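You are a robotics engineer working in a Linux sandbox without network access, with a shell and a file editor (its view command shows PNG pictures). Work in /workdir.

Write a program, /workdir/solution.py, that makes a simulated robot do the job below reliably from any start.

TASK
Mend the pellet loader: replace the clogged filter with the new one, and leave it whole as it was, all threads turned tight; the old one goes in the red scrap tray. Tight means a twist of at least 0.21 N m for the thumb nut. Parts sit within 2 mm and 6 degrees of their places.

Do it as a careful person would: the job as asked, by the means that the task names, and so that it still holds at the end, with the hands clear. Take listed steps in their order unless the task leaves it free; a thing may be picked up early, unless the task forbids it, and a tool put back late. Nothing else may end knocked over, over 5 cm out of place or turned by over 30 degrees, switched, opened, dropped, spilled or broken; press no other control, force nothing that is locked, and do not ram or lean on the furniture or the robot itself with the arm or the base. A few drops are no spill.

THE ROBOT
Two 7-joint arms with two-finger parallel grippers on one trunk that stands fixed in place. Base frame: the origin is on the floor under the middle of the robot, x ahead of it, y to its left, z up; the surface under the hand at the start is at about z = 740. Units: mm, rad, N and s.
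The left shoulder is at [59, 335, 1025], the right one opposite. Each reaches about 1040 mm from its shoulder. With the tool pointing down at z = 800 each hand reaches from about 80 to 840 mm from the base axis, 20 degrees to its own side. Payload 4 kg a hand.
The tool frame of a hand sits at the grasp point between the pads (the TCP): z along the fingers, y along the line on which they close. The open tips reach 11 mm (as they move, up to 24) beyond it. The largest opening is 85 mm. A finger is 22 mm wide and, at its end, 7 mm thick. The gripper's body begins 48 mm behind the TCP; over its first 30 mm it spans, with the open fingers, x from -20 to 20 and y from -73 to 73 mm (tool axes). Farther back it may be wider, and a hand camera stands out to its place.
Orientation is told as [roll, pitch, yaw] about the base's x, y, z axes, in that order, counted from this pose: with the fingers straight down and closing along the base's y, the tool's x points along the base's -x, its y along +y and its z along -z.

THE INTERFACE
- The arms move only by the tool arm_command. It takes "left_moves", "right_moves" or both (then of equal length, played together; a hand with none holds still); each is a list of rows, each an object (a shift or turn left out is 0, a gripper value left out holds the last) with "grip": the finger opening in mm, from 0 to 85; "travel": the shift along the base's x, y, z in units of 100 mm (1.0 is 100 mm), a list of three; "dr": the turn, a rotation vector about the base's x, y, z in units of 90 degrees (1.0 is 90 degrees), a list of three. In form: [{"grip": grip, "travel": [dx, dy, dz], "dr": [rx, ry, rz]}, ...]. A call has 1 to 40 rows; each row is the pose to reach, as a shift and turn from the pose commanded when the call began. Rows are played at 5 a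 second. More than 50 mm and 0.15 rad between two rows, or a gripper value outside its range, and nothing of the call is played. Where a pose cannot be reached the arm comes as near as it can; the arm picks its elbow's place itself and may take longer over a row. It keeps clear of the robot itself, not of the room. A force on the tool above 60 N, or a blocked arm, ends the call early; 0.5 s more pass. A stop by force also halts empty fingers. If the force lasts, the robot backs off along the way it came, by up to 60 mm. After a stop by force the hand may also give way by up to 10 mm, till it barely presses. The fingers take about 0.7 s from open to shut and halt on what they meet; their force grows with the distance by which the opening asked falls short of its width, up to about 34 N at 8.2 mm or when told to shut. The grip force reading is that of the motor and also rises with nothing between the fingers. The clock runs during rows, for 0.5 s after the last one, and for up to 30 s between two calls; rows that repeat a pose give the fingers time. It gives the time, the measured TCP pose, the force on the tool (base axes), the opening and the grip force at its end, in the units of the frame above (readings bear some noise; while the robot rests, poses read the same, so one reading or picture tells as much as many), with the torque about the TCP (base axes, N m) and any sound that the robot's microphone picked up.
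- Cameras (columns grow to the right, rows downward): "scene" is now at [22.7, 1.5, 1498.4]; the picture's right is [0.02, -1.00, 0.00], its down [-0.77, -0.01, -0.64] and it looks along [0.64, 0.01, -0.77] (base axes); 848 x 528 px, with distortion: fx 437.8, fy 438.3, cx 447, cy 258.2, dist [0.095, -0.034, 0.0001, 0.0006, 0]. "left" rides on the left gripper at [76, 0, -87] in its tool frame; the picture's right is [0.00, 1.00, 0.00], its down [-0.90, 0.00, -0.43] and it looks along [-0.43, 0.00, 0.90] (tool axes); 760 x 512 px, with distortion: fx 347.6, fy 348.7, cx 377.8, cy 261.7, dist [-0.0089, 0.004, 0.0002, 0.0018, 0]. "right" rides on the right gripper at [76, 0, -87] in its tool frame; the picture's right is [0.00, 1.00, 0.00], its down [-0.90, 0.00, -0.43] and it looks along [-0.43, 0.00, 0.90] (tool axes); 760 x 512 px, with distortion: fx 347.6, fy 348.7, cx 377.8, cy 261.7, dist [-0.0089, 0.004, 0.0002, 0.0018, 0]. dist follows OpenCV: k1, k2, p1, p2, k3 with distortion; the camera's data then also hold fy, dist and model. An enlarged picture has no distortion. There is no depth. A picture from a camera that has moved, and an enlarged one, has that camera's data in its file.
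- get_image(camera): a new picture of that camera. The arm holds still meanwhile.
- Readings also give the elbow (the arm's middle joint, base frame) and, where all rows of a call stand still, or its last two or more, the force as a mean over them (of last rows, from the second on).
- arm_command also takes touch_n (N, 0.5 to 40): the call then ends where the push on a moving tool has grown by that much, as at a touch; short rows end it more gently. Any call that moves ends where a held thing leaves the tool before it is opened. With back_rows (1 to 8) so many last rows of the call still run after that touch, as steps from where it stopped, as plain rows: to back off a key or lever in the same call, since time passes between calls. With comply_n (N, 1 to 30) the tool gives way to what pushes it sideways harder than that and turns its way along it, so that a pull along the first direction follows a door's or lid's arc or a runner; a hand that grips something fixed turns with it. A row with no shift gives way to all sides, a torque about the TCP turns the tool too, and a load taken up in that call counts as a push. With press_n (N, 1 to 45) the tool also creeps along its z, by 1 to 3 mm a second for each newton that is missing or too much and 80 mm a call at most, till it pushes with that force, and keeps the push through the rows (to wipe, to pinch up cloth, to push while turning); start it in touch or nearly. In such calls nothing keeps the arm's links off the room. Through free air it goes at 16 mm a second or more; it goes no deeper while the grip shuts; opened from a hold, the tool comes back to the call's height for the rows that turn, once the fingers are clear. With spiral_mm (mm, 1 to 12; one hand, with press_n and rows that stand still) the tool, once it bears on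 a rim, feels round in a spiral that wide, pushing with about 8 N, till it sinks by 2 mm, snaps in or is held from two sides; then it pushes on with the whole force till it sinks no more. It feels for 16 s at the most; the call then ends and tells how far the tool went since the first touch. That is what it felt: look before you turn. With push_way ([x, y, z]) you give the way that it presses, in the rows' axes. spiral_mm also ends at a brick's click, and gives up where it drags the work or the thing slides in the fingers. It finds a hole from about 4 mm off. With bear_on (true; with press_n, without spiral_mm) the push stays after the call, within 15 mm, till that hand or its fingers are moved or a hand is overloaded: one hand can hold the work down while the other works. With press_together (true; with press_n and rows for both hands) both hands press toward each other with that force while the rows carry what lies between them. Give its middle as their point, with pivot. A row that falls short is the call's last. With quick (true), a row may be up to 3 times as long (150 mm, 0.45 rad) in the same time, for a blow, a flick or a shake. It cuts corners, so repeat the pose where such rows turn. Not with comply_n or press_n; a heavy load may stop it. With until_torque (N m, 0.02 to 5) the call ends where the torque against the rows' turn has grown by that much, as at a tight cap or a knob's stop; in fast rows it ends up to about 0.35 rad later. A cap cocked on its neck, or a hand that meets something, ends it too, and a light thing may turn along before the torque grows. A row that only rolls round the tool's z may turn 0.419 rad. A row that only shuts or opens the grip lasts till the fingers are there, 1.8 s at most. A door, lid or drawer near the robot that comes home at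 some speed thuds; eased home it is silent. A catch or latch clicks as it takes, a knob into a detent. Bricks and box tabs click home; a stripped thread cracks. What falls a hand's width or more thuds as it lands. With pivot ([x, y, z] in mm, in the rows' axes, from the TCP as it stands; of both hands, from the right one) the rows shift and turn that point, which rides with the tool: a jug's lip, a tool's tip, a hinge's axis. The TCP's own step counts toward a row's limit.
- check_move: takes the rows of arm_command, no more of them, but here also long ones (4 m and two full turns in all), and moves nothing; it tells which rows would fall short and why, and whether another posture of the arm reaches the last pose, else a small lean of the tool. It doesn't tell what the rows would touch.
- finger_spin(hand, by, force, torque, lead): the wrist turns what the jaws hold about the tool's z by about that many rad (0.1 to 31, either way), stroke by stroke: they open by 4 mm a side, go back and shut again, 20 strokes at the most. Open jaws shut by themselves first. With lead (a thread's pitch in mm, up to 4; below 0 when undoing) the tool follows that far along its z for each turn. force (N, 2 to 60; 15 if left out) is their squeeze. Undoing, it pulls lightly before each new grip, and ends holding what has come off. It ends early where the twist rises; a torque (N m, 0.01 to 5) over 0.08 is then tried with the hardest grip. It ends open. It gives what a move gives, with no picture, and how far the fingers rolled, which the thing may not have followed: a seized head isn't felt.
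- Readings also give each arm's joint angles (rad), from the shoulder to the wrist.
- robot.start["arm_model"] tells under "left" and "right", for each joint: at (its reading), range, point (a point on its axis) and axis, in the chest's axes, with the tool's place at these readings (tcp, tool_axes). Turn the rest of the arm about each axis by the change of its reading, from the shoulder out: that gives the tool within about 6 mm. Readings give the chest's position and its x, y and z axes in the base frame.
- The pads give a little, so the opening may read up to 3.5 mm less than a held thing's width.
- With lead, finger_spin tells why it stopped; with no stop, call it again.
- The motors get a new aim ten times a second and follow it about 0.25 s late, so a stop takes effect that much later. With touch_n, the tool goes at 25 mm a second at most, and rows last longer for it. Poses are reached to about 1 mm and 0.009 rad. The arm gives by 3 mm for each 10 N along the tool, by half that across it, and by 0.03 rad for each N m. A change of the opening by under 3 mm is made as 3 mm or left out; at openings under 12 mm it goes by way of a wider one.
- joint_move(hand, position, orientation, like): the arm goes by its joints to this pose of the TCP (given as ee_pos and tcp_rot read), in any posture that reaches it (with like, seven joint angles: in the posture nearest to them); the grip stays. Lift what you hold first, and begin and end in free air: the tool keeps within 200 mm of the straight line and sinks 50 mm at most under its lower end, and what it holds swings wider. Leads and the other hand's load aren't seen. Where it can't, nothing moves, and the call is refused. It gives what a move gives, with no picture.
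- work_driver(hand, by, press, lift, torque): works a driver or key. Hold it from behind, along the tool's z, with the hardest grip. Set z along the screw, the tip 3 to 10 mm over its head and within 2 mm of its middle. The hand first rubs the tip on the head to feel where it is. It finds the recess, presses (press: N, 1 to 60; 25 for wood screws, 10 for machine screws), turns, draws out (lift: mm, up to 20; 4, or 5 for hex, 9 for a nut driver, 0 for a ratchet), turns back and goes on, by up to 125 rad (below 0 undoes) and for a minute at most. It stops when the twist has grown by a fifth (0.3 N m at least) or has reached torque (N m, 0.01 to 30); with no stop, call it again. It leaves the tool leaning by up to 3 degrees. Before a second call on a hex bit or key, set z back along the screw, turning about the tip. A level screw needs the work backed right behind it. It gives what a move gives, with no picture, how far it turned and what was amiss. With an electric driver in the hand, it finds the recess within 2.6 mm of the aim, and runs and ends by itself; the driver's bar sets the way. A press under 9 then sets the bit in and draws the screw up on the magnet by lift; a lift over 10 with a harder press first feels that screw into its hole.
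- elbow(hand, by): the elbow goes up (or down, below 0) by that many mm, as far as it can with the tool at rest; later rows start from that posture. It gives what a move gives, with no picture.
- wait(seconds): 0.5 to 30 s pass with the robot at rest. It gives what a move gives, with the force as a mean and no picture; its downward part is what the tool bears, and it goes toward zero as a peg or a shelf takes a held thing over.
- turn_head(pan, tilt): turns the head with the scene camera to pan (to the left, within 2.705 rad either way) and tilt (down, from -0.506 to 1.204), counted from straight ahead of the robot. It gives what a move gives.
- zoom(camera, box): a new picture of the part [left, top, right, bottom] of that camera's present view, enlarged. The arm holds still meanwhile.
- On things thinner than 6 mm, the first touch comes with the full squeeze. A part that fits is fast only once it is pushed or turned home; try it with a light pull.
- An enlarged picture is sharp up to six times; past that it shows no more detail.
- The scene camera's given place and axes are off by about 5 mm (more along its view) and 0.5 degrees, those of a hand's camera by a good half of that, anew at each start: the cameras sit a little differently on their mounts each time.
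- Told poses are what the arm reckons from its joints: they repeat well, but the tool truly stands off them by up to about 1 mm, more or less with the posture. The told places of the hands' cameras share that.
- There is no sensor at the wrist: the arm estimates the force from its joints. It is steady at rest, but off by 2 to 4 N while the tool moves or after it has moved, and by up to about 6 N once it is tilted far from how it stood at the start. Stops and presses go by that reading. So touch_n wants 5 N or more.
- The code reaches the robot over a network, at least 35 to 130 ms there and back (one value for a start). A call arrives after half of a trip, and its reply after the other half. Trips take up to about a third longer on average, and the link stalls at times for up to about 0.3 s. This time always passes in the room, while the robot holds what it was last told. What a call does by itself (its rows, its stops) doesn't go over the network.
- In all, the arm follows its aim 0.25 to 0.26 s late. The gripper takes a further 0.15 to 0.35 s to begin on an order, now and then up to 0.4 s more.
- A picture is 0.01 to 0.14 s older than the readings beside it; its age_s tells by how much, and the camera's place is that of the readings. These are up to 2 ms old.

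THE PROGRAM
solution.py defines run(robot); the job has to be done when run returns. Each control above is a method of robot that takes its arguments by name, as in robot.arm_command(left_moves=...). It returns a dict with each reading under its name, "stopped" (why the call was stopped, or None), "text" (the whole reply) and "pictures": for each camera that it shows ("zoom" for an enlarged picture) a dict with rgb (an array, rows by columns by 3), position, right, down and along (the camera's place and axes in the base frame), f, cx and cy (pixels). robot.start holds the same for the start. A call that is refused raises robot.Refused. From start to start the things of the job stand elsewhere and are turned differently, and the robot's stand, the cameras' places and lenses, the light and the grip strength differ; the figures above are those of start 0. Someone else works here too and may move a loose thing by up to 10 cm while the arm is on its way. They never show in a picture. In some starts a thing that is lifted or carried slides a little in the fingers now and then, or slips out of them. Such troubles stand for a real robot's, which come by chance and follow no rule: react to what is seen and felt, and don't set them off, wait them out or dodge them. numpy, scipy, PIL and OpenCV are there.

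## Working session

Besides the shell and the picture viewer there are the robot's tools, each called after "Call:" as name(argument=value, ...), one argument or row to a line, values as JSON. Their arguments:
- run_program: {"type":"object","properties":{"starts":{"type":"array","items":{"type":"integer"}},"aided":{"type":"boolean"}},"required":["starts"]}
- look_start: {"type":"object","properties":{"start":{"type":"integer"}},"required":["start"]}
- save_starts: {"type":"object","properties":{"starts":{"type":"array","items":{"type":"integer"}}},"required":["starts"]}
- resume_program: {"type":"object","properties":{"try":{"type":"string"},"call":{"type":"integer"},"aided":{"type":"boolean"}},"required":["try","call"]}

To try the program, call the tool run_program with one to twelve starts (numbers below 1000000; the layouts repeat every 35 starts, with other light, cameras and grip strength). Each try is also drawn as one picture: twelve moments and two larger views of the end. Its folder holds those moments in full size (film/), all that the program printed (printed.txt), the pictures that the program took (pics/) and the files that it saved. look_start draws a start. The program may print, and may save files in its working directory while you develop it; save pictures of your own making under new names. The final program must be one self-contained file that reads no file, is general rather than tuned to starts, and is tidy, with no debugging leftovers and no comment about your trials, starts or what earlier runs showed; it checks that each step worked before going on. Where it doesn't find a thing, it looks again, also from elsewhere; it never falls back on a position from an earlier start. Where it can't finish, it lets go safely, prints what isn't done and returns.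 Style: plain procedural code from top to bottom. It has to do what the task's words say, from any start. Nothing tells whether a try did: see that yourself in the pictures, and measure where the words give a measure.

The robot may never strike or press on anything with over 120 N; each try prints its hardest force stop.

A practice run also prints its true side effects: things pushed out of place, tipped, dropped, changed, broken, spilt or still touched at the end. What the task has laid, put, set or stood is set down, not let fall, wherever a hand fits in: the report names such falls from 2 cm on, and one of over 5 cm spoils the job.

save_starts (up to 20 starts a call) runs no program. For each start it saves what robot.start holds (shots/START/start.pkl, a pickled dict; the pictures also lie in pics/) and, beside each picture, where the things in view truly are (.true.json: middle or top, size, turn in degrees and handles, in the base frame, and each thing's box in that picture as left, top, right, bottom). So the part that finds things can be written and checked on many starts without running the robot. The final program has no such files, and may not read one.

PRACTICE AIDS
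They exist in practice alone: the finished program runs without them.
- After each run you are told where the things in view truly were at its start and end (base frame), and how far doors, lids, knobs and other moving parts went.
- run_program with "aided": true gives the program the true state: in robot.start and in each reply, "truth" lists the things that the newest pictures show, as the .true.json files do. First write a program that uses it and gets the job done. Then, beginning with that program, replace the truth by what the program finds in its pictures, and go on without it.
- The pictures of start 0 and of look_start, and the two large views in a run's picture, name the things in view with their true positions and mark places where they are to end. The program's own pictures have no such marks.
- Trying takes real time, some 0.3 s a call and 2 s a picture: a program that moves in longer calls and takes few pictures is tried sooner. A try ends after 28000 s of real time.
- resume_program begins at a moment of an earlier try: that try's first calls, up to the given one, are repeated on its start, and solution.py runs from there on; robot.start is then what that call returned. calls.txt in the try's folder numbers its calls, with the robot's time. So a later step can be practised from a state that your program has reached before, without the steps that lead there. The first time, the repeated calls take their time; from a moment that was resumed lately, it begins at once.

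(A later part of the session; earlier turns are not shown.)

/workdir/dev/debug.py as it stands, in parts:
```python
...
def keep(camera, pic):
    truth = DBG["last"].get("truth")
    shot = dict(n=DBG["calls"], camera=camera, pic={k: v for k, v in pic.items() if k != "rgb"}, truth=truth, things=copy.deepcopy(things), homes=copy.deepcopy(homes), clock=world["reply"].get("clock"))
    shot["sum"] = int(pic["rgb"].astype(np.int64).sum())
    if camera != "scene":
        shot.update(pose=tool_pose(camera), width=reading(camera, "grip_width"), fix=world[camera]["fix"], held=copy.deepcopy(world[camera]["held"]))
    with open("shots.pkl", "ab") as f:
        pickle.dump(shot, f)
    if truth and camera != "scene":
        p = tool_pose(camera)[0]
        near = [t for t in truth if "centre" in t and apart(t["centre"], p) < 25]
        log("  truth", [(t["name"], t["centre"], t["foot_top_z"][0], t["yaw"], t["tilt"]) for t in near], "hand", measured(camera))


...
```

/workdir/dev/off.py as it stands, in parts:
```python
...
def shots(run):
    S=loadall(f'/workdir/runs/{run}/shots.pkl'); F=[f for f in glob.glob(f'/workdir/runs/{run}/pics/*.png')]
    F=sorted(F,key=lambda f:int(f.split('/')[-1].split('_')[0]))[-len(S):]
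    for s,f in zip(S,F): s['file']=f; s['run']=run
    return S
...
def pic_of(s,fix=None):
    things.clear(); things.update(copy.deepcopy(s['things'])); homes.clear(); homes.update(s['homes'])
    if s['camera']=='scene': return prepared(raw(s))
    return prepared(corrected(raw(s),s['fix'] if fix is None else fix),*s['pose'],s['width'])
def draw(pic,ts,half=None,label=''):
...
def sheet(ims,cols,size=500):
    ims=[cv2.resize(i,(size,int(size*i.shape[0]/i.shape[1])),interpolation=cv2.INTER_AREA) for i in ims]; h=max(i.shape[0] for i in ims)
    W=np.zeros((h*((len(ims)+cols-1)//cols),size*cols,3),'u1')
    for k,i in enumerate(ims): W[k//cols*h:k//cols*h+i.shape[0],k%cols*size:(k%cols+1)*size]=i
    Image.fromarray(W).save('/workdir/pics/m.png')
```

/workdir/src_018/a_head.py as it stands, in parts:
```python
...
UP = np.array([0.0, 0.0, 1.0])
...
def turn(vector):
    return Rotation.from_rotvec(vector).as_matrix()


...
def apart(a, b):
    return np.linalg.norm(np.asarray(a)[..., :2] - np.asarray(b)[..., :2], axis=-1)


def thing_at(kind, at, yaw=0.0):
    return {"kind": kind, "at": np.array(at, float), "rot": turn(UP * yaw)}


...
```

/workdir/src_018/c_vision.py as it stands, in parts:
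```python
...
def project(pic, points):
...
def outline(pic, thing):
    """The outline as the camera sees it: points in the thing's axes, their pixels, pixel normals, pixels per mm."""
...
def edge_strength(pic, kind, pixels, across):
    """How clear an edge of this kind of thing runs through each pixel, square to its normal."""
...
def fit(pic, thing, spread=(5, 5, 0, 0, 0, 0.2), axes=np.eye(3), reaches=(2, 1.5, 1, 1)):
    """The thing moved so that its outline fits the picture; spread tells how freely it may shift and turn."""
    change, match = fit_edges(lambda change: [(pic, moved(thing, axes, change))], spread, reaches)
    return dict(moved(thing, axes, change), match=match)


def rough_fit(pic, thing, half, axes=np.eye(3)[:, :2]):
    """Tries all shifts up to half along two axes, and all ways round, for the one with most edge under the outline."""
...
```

View /workdir/runs/018_start0/film.png

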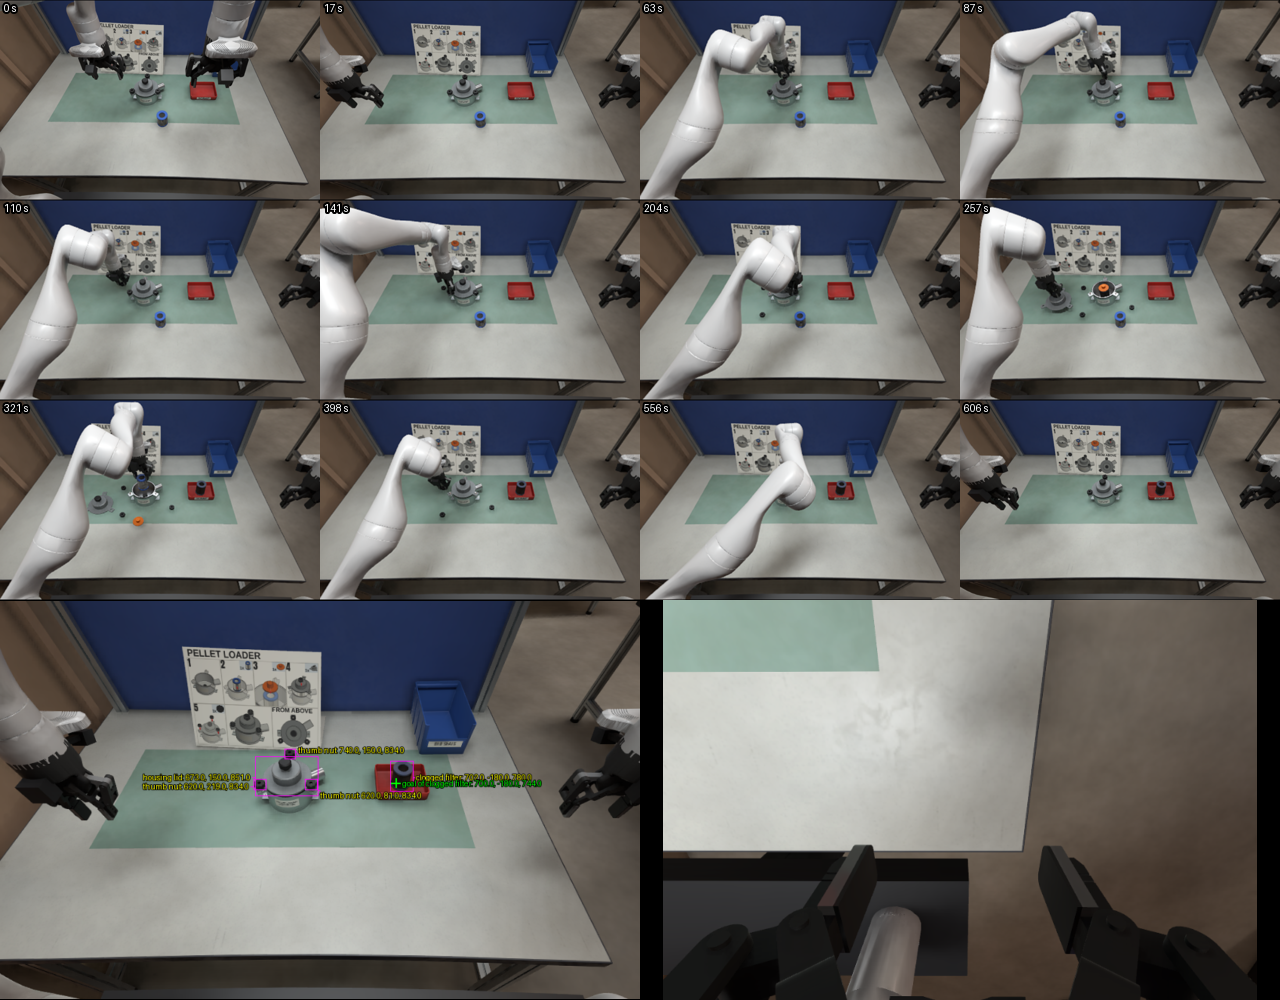

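```bash
cd /workdir && for s in 0 22 28 7; do echo == $s; grep -B1 " hold \| rise nut . 0 " runs/018_start$s/log.txt | grep -v "^--" | sed 's/hand \[.*//; s/np.float64//g' | cut -c1-200; grep " tighten\|calibrated\| try \|seated\|pull" runs/018_start$s/log.txt | cut -c1-200; done
```

```text
== 0
 321.1 #192   truth [('new filter', [661.0, 150.0, 870.0], 833.0, 29.0, 1)] 
 321.1 #192 hold new filter [ 2.63  0.07 -1.35] [ 0.   -0.01 -0.02] 0.306 [662.07 149.18 841.14]
 339.7 #206   truth [('new filter', [660.0, 151.0, 879.0], 843.0, 43.0, 0)] 
 339.7 #206 hold new filter [-0.43  0.43 -0.36] [-0.    0.01 -0.01] 0.565 [658.92 150.83 842.34]
 357.4 #221   truth [('new filter', [660.0, 150.0, 790.0], 754.0, 42.0, 0), ('filter cover', [660.0, 152.0, 858.0], 843.0, -89.0, 0)] 
 357.4 #221 hold cover [-0.06  0.52  0.65] [ 0.  0. -0.] 0.673 [659.68 150.8  843.65]
 375.9 #236   truth [('new filter', [660.0, 150.0, 790.0], 754.0, 42.0, 0), ('housing lid', [673.0, 151.0, 876.0], 844.0, -90.0, 0)] 
 375.9 #236 hold lid [0.18 1.07 0.26] [-0. -0. -0.] 0.545 [659.95 150.94 844.47]
 394.0 #251   truth [('thumb nut', [740.0, 152.0, 854.0], 845.0, -103.0, 0)] 
 394.0 #251 hold nut 1 [-0.82  0.91 -1.92] [-0.   -0.01 -0.01] 0.466 [739.1  151.31 843.1 ]
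 412.5 #265   truth [('thumb nut', [741.0, 152.0, 854.0], 845.0, -104.0, 1)] 
 412.5 #265 hold nut 1 [0.91 0.77 0.98] [-0.   -0.02 -0.01] 0.658 [740.7  151.19 845.49]
 458.5 #288   truth [('thumb nut', [740.0, 150.0, 834.0], 825.0, -114.0, 0)] 
 458.5 #288 rise nut 1 0 [-0.01  0.35  0.7 ] 0.693
 481.9 #308   truth [('thumb nut', [619.0, 221.0, 854.0], 845.0, -57.0, 1)] 
 481.9 #308 hold nut 2 [-1.67  0.34 -0.61] [-0.    0.04  0.01] 0.720 [618.84 221.27 844.29]
 521.0 #326   truth [('thumb nut', [620.0, 219.0, 834.0], 825.0, -74.0, 0)] 
 521.0 #326 rise nut 2 0 [ 0.21  0.1  -0.2 ] 0.701
 544.4 #345   truth [('thumb nut', [619.0, 83.0, 854.0], 845.0, 5.0, 1)] 
 544.4 #345 hold nut 3 [2.4  0.83 0.67] [-0.   -0.03  0.01] 0.817 [618.94  83.68 845.88]
 585.8 #363   truth [('thumb nut', [620.0, 81.0, 834.0], 825.0, -15.0, 0)] 
 585.8 #363 rise nut 3 0 [0.31 0.09 0.18] 0.643
  33.3 #16 calibrated [ -1.99  -0.8   -7.38   0.     0.     0.   659.7  149.55  -0.01] [ -1.41  -1.82  -7.55  -0.01  -0.    -0.   659.65 149.56  -0.  ] 0.535
 342.6 #208 try new filter [0. 0. 0.] [-0.59  0.46 -5.96] [-2.1  1.1  0. ]
 343.8 #209 seated new filter [ 0.07  0.21 -0.86]
 359.5 #223 try cover [0. 0. 0.] [-0.48  0.34 -6.25] [-4.2  0.  -0.9]
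 360.5 #224 seated cover [-0.02  0.39  0.56]
 378.0 #238 try lid [0. 0. 0.] [-0.07  0.77 -6.04] [-1.6  0.6 -4.9]
 379.4 #239 seated lid [0.77 0.44 0.47]
 414.6 #267 try nut 1 [0. 0. 0.] [ 0.21 -0.3  -1.99] [-2.6 -0.1  5.3]
 417.1 #269 pull nut 1 [ 0.83 -0.43  8.11] 0.100 [ 3.3 -1.7 -6. ]
 469.2 #299 tighten nut 1 0.112 [0.19 0.11 0.3  0.25 0.37] 0.037
 484.0 #310 try nut 2 [0. 0. 0.] [ 0.11  0.38 -3.43] [-4.   0.   4.2]
 487.1 #312 pull nut 2 [ 1.52 -0.46  6.57] 0.100 [ 2.3 -2.2 -7.6]
 530.6 #335 tighten nut 2 0.002 [0.33 0.31 0.42] 0.070
 546.5 #347 try nut 3 [0. 0. 0.] [ 0.5   0.24 -1.99] [-3.4  1.5  4.7]
 550.6 #349 pull nut 3 [ 1.01 -2.39  7.41] 0.000 [ 1.1 -4.  -6.7]
 598.6 #376 tighten nut 3 0.030 [0.37 0.33 0.26 0.25 0.16 0.31 0.46] 0.086
== 22
 312.9 #186   truth [('new filter', [659.0, 149.0, 879.0], 842.0, -21.0, 1)] 
 312.9 #186 hold new filter [-0.57 -0.5  -0.87] [-0.   -0.    0.01] 0.606 [657.8  148.93 841.82]
 331.1 #201   truth [('new filter', [660.0, 150.0, 790.0], 754.0, -21.0, 0), ('filter cover', [660.0, 149.0, 858.0], 843.0, -90.0, 0)] 
 331.1 #201 hold cover [-0.53 -0.14 -0.15] [-0.    0.02  0.01] 0.804 [657.79 149.12 842.65]
 349.6 #216   truth [('new filter', [660.0, 150.0, 790.0], 754.0, -21.0, 0), ('housing lid', [672.0, 149.0, 876.0], 844.0, -90.0, 0)] 
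 349.6 #216 hold lid [ 0.15 -0.35  0.73] [ 0.   -0.   -0.01] 0.572 [658.5  149.1  845.03]
 367.4 #231   truth [('thumb nut', [740.0, 150.0, 853.0], 844.0, -75.0, 0)] 
 367.4 #231 hold nut 1 [0.7  0.12 0.67] [-0.   -0.04 -0.  ] 0.691 [739.34 149.5  845.37]
 411.6 #254   truth [('thumb nut', [740.0, 150.0, 834.0], 825.0, -89.0, 0)] 
 411.6 #254 rise nut 1 0 [ 0.19 -0.06  0.48] 0.729
 437.5 #277   truth [('thumb nut', [619.0, 217.0, 854.0], 845.0, 166.0, 1)] 
 437.5 #277 hold nut 2 [-0.08 -0.97 -0.55] [ 0.    0.04 -0.01] 0.872 [617.93 217.6  844.45]
 476.4 #295   truth [('thumb nut', [620.0, 219.0, 834.0], 825.0, 152.0, 0)] 
 476.4 #295 rise nut 2 0 [ 0.14 -0.18  0.42] 0.752
 500.3 #314   truth [('thumb nut', [620.0, 81.0, 854.0], 844.0, -95.0, 1)] 
 500.3 #314 hold nut 3 [0.77 1.18 1.17] [ 0.   -0.   -0.03] 0.742 [618.52  81.   845.87]
 541.8 #332   truth [('thumb nut', [620.0, 81.0, 834.0], 825.0, -110.0, 0)] 
 541.8 #332 rise nut 3 0 [0.13 0.34 0.59] 0.745
  33.5 #16 calibrated [  5.11  -1.24  -2.04   0.     0.     0.   658.66 149.57  -0.01] [  4.91  -1.77  -2.09  -0.     0.    -0.   658.66 149.57  -0.01] 0.552
 315.8 #188 try new filter [0. 0. 0.] [-0.44  0.06 -5.78] [-1.1 -0.7  0. ]
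 316.9 #189 seated new filter [ 0.4   0.29 -0.68]
 333.1 #203 try cover [0. 0. 0.] [-0.09 -0.26 -5.65] [-0.7 -0.3  0.8]
 334.1 #204 seated cover [ 0.23 -0.4  -0.35]
 351.7 #218 try lid [0. 0. 0.] [-0.01  0.35 -6.37] [-0.7  0.5 -3.9]
 353.1 #219 seated lid [ 0.71 -0.05  0.83]
 369.5 #233 try nut 1 [0. 0. 0.] [ 0.47  0.18 -1.97] [-1.9 -0.6  5.2]
 372.0 #235 pull nut 1 [0.89 0.73 7.84] 0.000 [ 4.6 -0.7 -5. ]
 425.3 #268 tighten nut 1 0.061 [0.34 0.3  0.12 0.24 0.24 0.25 0.47 0.49] -0.058
 439.6 #279 try nut 2 [0. 0. 0.] [-0.01  0.22 -2.91] [-2.5  0.6  3.3]
 442.6 #281 pull nut 2 [1.02 1.35 6.49] 0.001 [ 2.7  0.8 -6.7]
 486.5 #304 tighten nut 2 -0.071 [0.37 0.36 0.39] 0.050
 502.4 #316 try nut 3 [0. 0. 0.] [-0.1   0.5  -1.53] [-1.6  0.6  4.6]
 506.4 #318 pull nut 3 [ 2.39 -0.02  7.88] 0.099 [ 5.5 -3.3 -6.9]
 552.4 #342 tighten nut 3 -0.020 [0.28 0.31 0.34 0.52] -0.040
== 28
 320.4 #185   truth [('new filter', [710.0, 101.0, 879.0], 843.0, 139.0, 0)] 
 320.4 #185 hold new filter [ 0.04  0.7  -0.81] [0. 0. 0.] 0.556 [711.71 101.55 842.44]
 339.2 #200   truth [('new filter', [711.0, 100.0, 790.0], 754.0, 139.0, 0), ('filter cover', [710.0, 100.0, 857.0], 842.0, -91.0, 1)] 
 339.2 #200 hold cover [-0.24  0.09 -0.17] [-0. -0. -0.] 0.300 [711.44 100.22 842.75]
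 356.6 #214   truth [('new filter', [711.0, 100.0, 790.0], 754.0, 139.0, 0), ('filter cover', [711.0, 101.0, 858.0], 843.0, -91.0, 0)] 
 356.6 #214 hold cover [0.48 0.66 0.72] [-0.   -0.01  0.02] 0.600 [712.63 100.9  844.02]
 375.9 #229   truth [('new filter', [710.0, 100.0, 790.0], 754.0, 139.0, 0), ('housing lid', [723.0, 100.0, 876.0], 844.0, -90.0, 0)] 
 375.9 #229 hold lid [0.22 0.69 0.59] [-0.   -0.01  0.  ] 0.615 [712.27 101.61 845.1 ]
 393.7 #244   truth [('thumb nut', [790.0, 101.0, 854.0], 845.0, -94.0, 1)] 
 393.7 #244 hold nut 1 [-0.32  0.67 -0.64] [ 0.   -0.01 -0.01] 0.687 [791.11 101.27 844.21]
 440.3 #267   truth [('thumb nut', [790.0, 100.0, 834.0], 825.0, -107.0, 0)] 
 440.3 #267 rise nut 1 0 [ 0.19 -0.24  0.41] 0.752
 465.3 #288   truth [('thumb nut', [671.0, 170.0, 854.0], 845.0, -108.0, 1)] 
 465.3 #288 hold nut 2 [-1.46  1.12 -0.15] [0.   0.03 0.04] 0.630 [671.77 171.25 845.15]
 506.4 #306   truth [('thumb nut', [670.0, 169.0, 834.0], 825.0, -120.0, 0)] 
 506.4 #306 rise nut 2 0 [ 0.18  0.13 -0.38] 0.628
 534.0 #329   truth [('thumb nut', [671.0, 30.0, 854.0], 844.0, -123.0, 2)] 
 534.0 #329 hold nut 3 [-0.71 -0.81 -0.52] [0.   0.02 0.  ] 0.703 [672.09  30.42 843.98]
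 577.0 #347   truth [('thumb nut', [670.0, 31.0, 834.0], 825.0, -137.0, 0)] 
 577.0 #347 rise nut 3 0 [-0.16 -0.17  0.06] 0.639
  33.7 #16 calibrated [  1.05   1.15   1.43   0.     0.     0.   711.57 100.74  -0.  ] [  0.95   0.13   1.27  -0.01   0.     0.   711.56 100.76  -0.  ] 0.519
 323.5 #187 try new filter [0. 0. 0.] [-0.25 -0.31 -5.66] [ 2.3 -2.2  1. ]
 324.7 #188 seated new filter [ 0.55 -0.11 -0.46]
 359.0 #216 try cover [0. 0. 0.] [ 0.02  0.25 -5.6 ] [-0.3  0.   1.3]
 360.0 #217 seated cover [ 0.81 -0.49  1.  ]
 378.0 #231 try lid [0. 0. 0.] [-0.76  0.32 -5.51] [ 1.  -1.1 -1.3]
 379.4 #232 seated lid [ 0.8  -0.15  0.69]
 395.8 #246 try nut 1 [0. 0. 0.] [-0.27 -0.22 -3.47] [-0.5 -1.1  3.4]
 398.5 #248 pull nut 1 [-0.07 -1.36  6.44] -0.011 [ 1.9 -4.2 -4.8]
 452.4 #279 tighten nut 1 0.007 [0.32 0.41 0.31 0.21 0.68 0.86] 0.150
 467.5 #290 try nut 2 [0. 0. 0.] [-0.27  0.   -2.59] [-0.2  1.5  6.3]
 470.5 #292 pull nut 2 [-0.96 -1.43  7.01] 0.001 [ 0.  -1.8 -7.8]
 519.9 #319 tighten nut 2 0.090 [0.34 0.28 0.35 0.09 0.18 0.28 0.55] 0.190
 536.1 #331 try nut 3 [0. 0. 0.] [-0.35 -0.65 -3.03] [-1.   2.3  5.3]
 540.1 #333 pull nut 3 [-2.76 -1.56  6.27] 0.001 [-5.5  0.4 -3.8]
 591.3 #362 tighten nut 3 0.081 [0.33 0.25 0.14 0.39 0.35 0.33 0.17 0.46 0.42] 0.170
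== 7
 316.0 #182   truth [('new filter', [661.0, 0.0, 880.0], 844.0, -114.0, 0)] 
 316.0 #182 hold new filter [-0.61  0.34  0.28] [-0.    0.01  0.01] 0.590 [658.99   1.13 843.26]
 333.3 #197   truth [('new filter', [660.0, 0.0, 790.0], 754.0, -114.0, 0), ('filter cover', [660.0, 1.0, 858.0], 843.0, -90.0, 0)] 
 333.3 #197 hold cover [-0.22  0.26  0.86] [ 0.   -0.01 -0.  ] 0.902 [659.28   1.36 843.46]
 352.1 #212   truth [('new filter', [660.0, 0.0, 790.0], 754.0, -114.0, 0), ('housing lid', [673.0, 1.0, 876.0], 845.0, -90.0, 0)] 
 352.1 #212 hold lid [0.06 0.16 0.7 ] [-0.  0.  0.] 0.668 [659.6    1.47 845.4 ]
 370.1 #227   truth [('thumb nut', [740.0, 0.0, 853.0], 844.0, -82.0, 0)] 
 370.1 #227 hold nut 1 [1.16 0.36 0.72] [ 0.   -0.05  0.  ] 0.757 [739.84   1.13 844.81]
 416.1 #250   truth [('thumb nut', [740.0, 0.0, 834.0], 825.0, -100.0, 0)] 
 416.1 #250 rise nut 1 0 [0.43 0.2  0.97] 0.768
 441.1 #271   truth [('thumb nut', [620.0, 69.0, 853.0], 844.0, -180.0, 0)] 
 441.1 #271 hold nut 2 [-0.78 -0.12 -0.6 ] [-0.    0.03  0.01] 0.819 [618.79  71.02 843.9 ]
 480.7 #289   truth [('thumb nut', [620.0, 70.0, 834.0], 825.0, 165.0, 0)] 
 480.7 #289 rise nut 2 0 [ 0.35 -0.02  0.04] 0.701
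 503.4 #307   truth [('thumb nut', [619.0, -70.0, 854.0], 845.0, 112.0, 0)] 
 503.4 #307 hold nut 3 [-0.03 -0.56  0.9 ] [ 0.    0.03 -0.01] 0.667 [618.33 -68.38 845.9 ]
 542.8 #325   truth [('thumb nut', [620.0, -69.0, 834.0], 825.0, 97.0, 0)] 
 542.8 #325 rise nut 3 0 [-0.48 -0.13  0.53] 0.674
  33.0 #16 calibrated [  1.69  -3.21   1.18   0.     0.     0.   659.33   0.84   0.  ] [  2.18  -3.08   1.22   0.    -0.    -0.   659.34   0.89   0.  ] 0.573
 319.0 #184 try new filter [0. 0. 0.] [-0.6   0.24 -5.53] [-1.5 -0.5 -1.5]
 320.2 #185 seated new filter [-0.4   0.34 -0.63]
 335.4 #199 try cover [0. 0. 0.] [-0.07  0.07 -6.13] [-1.7 -2.4 -1.6]
 336.4 #200 seated cover [ 0.69 -0.25  0.66]
 354.2 #214 try lid [0. 0. 0.] [-0.37  0.03 -5.8 ] [-1.5 -2.1 -4.1]
 355.6 #215 seated lid [ 0.35 -0.23  0.5 ]
 372.3 #229 try nut 1 [0. 0. 0.] [ 0.49 -0.02 -1.96] [-1.1 -0.2  2.8]
 375.1 #231 pull nut 1 [1.3  0.2  7.63] -0.000 [ 2.  -3.4 -5.1]
 427.8 #261 tighten nut 1 0.020 [0.25 0.23 0.42 0.3  0.38] 0.092
 443.2 #273 try nut 2 [0. 0. 0.] [-0.04  0.21 -3.22] [-3.7 -0.9  2.3]
 446.4 #275 pull nut 2 [ 1.6  -0.36  6.28] 0.000 [ 2.7 -4.  -5.6]
 490.8 #298 tighten nut 2 -0.118 [0.24 0.5  0.59] -0.060
 505.5 #309 try nut 3 [0. 0. 0.] [ 0.36  0.23 -2.2 ] [-3.4 -1.9  4.3]
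 507.9 #311 pull nut 3 [1.04 0.3  7.7 ] -0.001 [ 3.7 -4.3 -6.4]
 554.2 #334 tighten nut 3 -0.086 [0.48 0.47 0.67] 0.059
```

```bash
cd /workdir && cat > dev/t6.py <<'E'
exec(open('/workdir/dev/off.py').read())
ims=[]
for r,ns in(('0',(192,206,221,236,251,265)),('28',(185,200,214,229,244,288))):
    for s in [s for s in shots('018_start'+r) if s['n'] in ns]:
        p=pic_of(s); t=dict(s['held'],at=s['pose'][0]+s['pose'][1]@s['held']['at'],rot=s['pose'][1]@s['held']['rot'])
        ax=s['pose'][1]; h=np.arctan2(ax[0,1],-ax[1,1])
        f=fit(p,t,spread=(3, 0.3, 2, 0, 0.04, 0.1), axes=turn(UP * h), reaches=(3, 2, 1.5, 1, 1))
        ims.append(draw(p,[f],{'nut':160,'lid':480}.get(t['kind'],260),f"{r} {s['n']} {f['match']:.2f}"))
sheet(ims,4,480)
E
python3 dev/t6.py
```

```text
(no output)
```

View /workdir/pics/m.png

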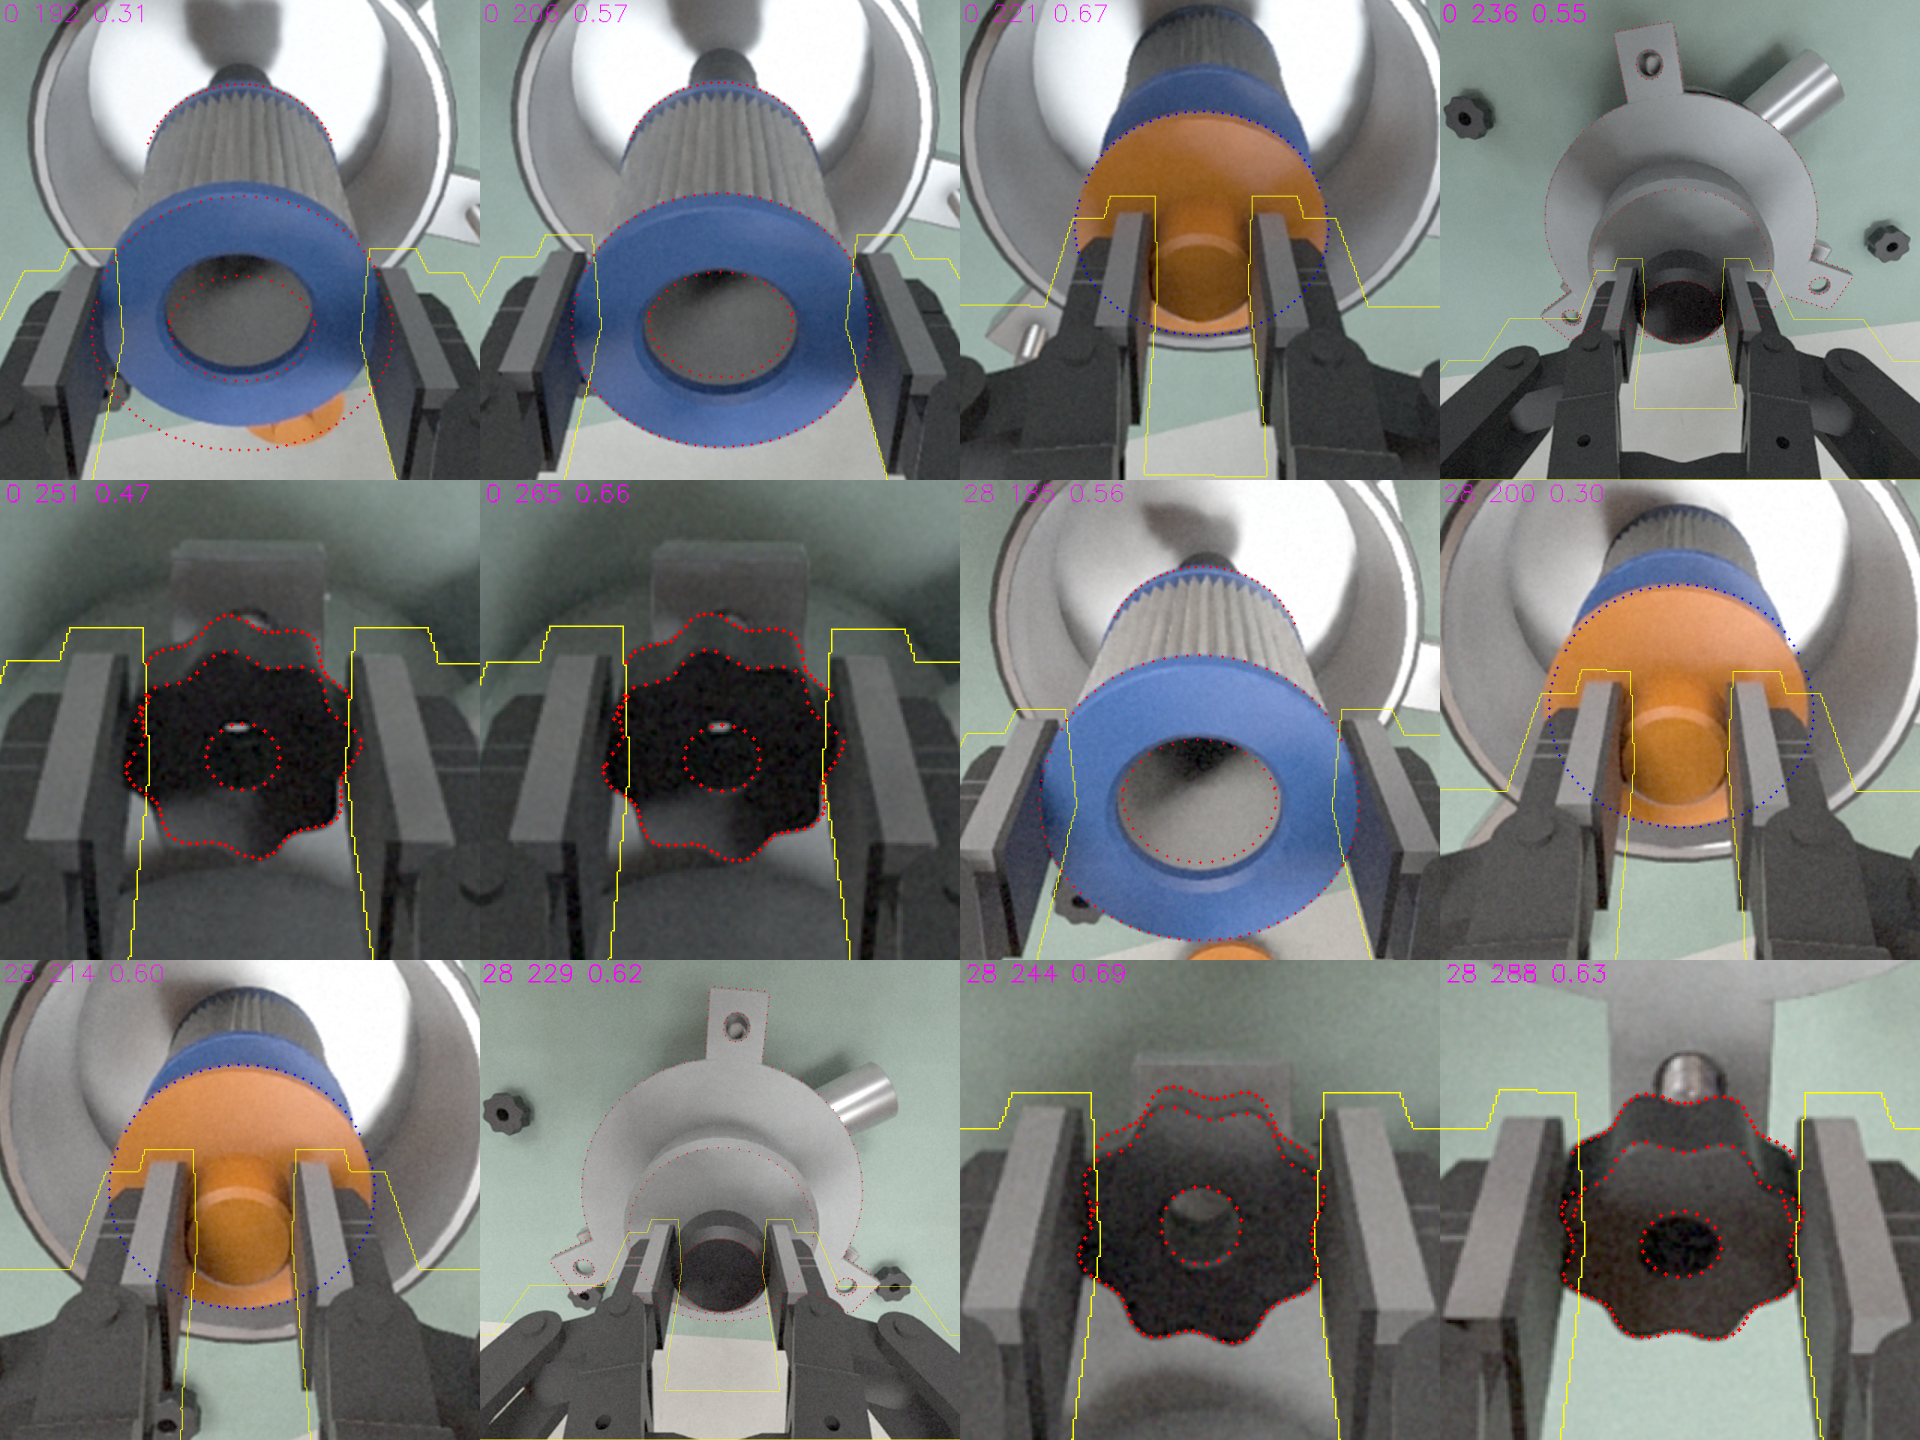

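```bash
cd /workdir && cat > dev/t7.py <<'E'
exec(open('/workdir/dev/off.py').read())
def edges(pic,thing,reach):
    local,pixels,across,scale=outline(pic,thing); n=int(2*reach*scale); off=.5*np.arange(-n,n+1)
    st=edge_strength(pic,thing['kind'],pixels[:,None]+off[:,None]*across[:,None],across); b=np.argmax(st*(1-.5*(off/off[-1])**2),1).clip(1,2*n-1); r=np.arange(len(b))
    l,p,rr=(st[r,b+k] for k in(-1,0,1)); f=off[b]+.25*np.clip((rr-l)/np.maximum(2*p-l-rr,1e-6),-2,2); ok=(p>.06)&(p>=np.maximum(l,rr))
    return local[ok],(pixels+f[:,None]*across)[ok],across[ok]
for kind,tn,G0 in (('new filter','new filter',[(28,67),(28,72),(14,67),(14,70.7),(28,0)]),('cover','filter cover',[(28,8),(28,13)])):
    D=[]
    for r in ('0','22','28','7'):
        for s in shots('018_start'+r):
            if s['camera']!='left' or not s['fix'].any(): continue
            for t in s['truth']:
                if t['name']==tn and t['tilt']<1 and t['foot_top_z'][0] in (740,754,818) and apart(t['centre'],s['pose'][0])<90:
                    if kind=='new filter' and t['foot_top_z'][0]==754 and s['things']['cover']['at'][2]>800: continue
                    p=pic_of(s); f=fit(p,rough_fit(p,thing_at(kind,[*t['centre'][:2],t['foot_top_z'][0]]),4))
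                    if f['match']>.4: D.append((p,f,edges(p,f,2)))
    G0=np.array(G0,float); n=G0.size
    def res(x):
        R=[]
        for j,(p,f,(loc,px,ac)) in enumerate(D):
            r=np.hypot(loc[:,0],loc[:,1]); g=np.argmin(np.abs(r[:,None]-G0[:,0])+np.abs(loc[:,2:]-G0[:,1]),1); G=x[:n].reshape(-1,2)[g]
            pts=f['at']+x[n+3*j:n+3*j+3]+np.c_[loc[:,:2]/r[:,None]*G[:,:1],G[:,1]]@f['rot'].T
            R.append(((project(p,pts)-px)*ac).sum(1))
        return np.concatenate(R+[(x[n:].reshape(-1,3)/[1,1,.2]).ravel(),(x[:n]-G0.ravel())/2])
    r=least_squares(res,np.r_[G0.ravel(),np.zeros(3*len(D))],loss='cauchy',f_scale=.5,x_scale='jac'); print(kind,len(D),r.x[:n].reshape(-1,2).tolist().__repr__()[:400],np.median(abs(r.fun)),np.mean([d[1]['match'] for d in D]))
E
python3 dev/t7.py | sed 's/\([0-9]\.[0-9][0-9]\)[0-9]*/\1/g'
```

```text
new filter 15 [[27.89, 66.52], [27.91, 71.66], [14.61, 68.36], [14.64, 71.79], [28.22, 2.20]] 0.22 0.53
cover 27 [[28.09, 8.12], [28.16, 12.49]] 0.17 0.63
```

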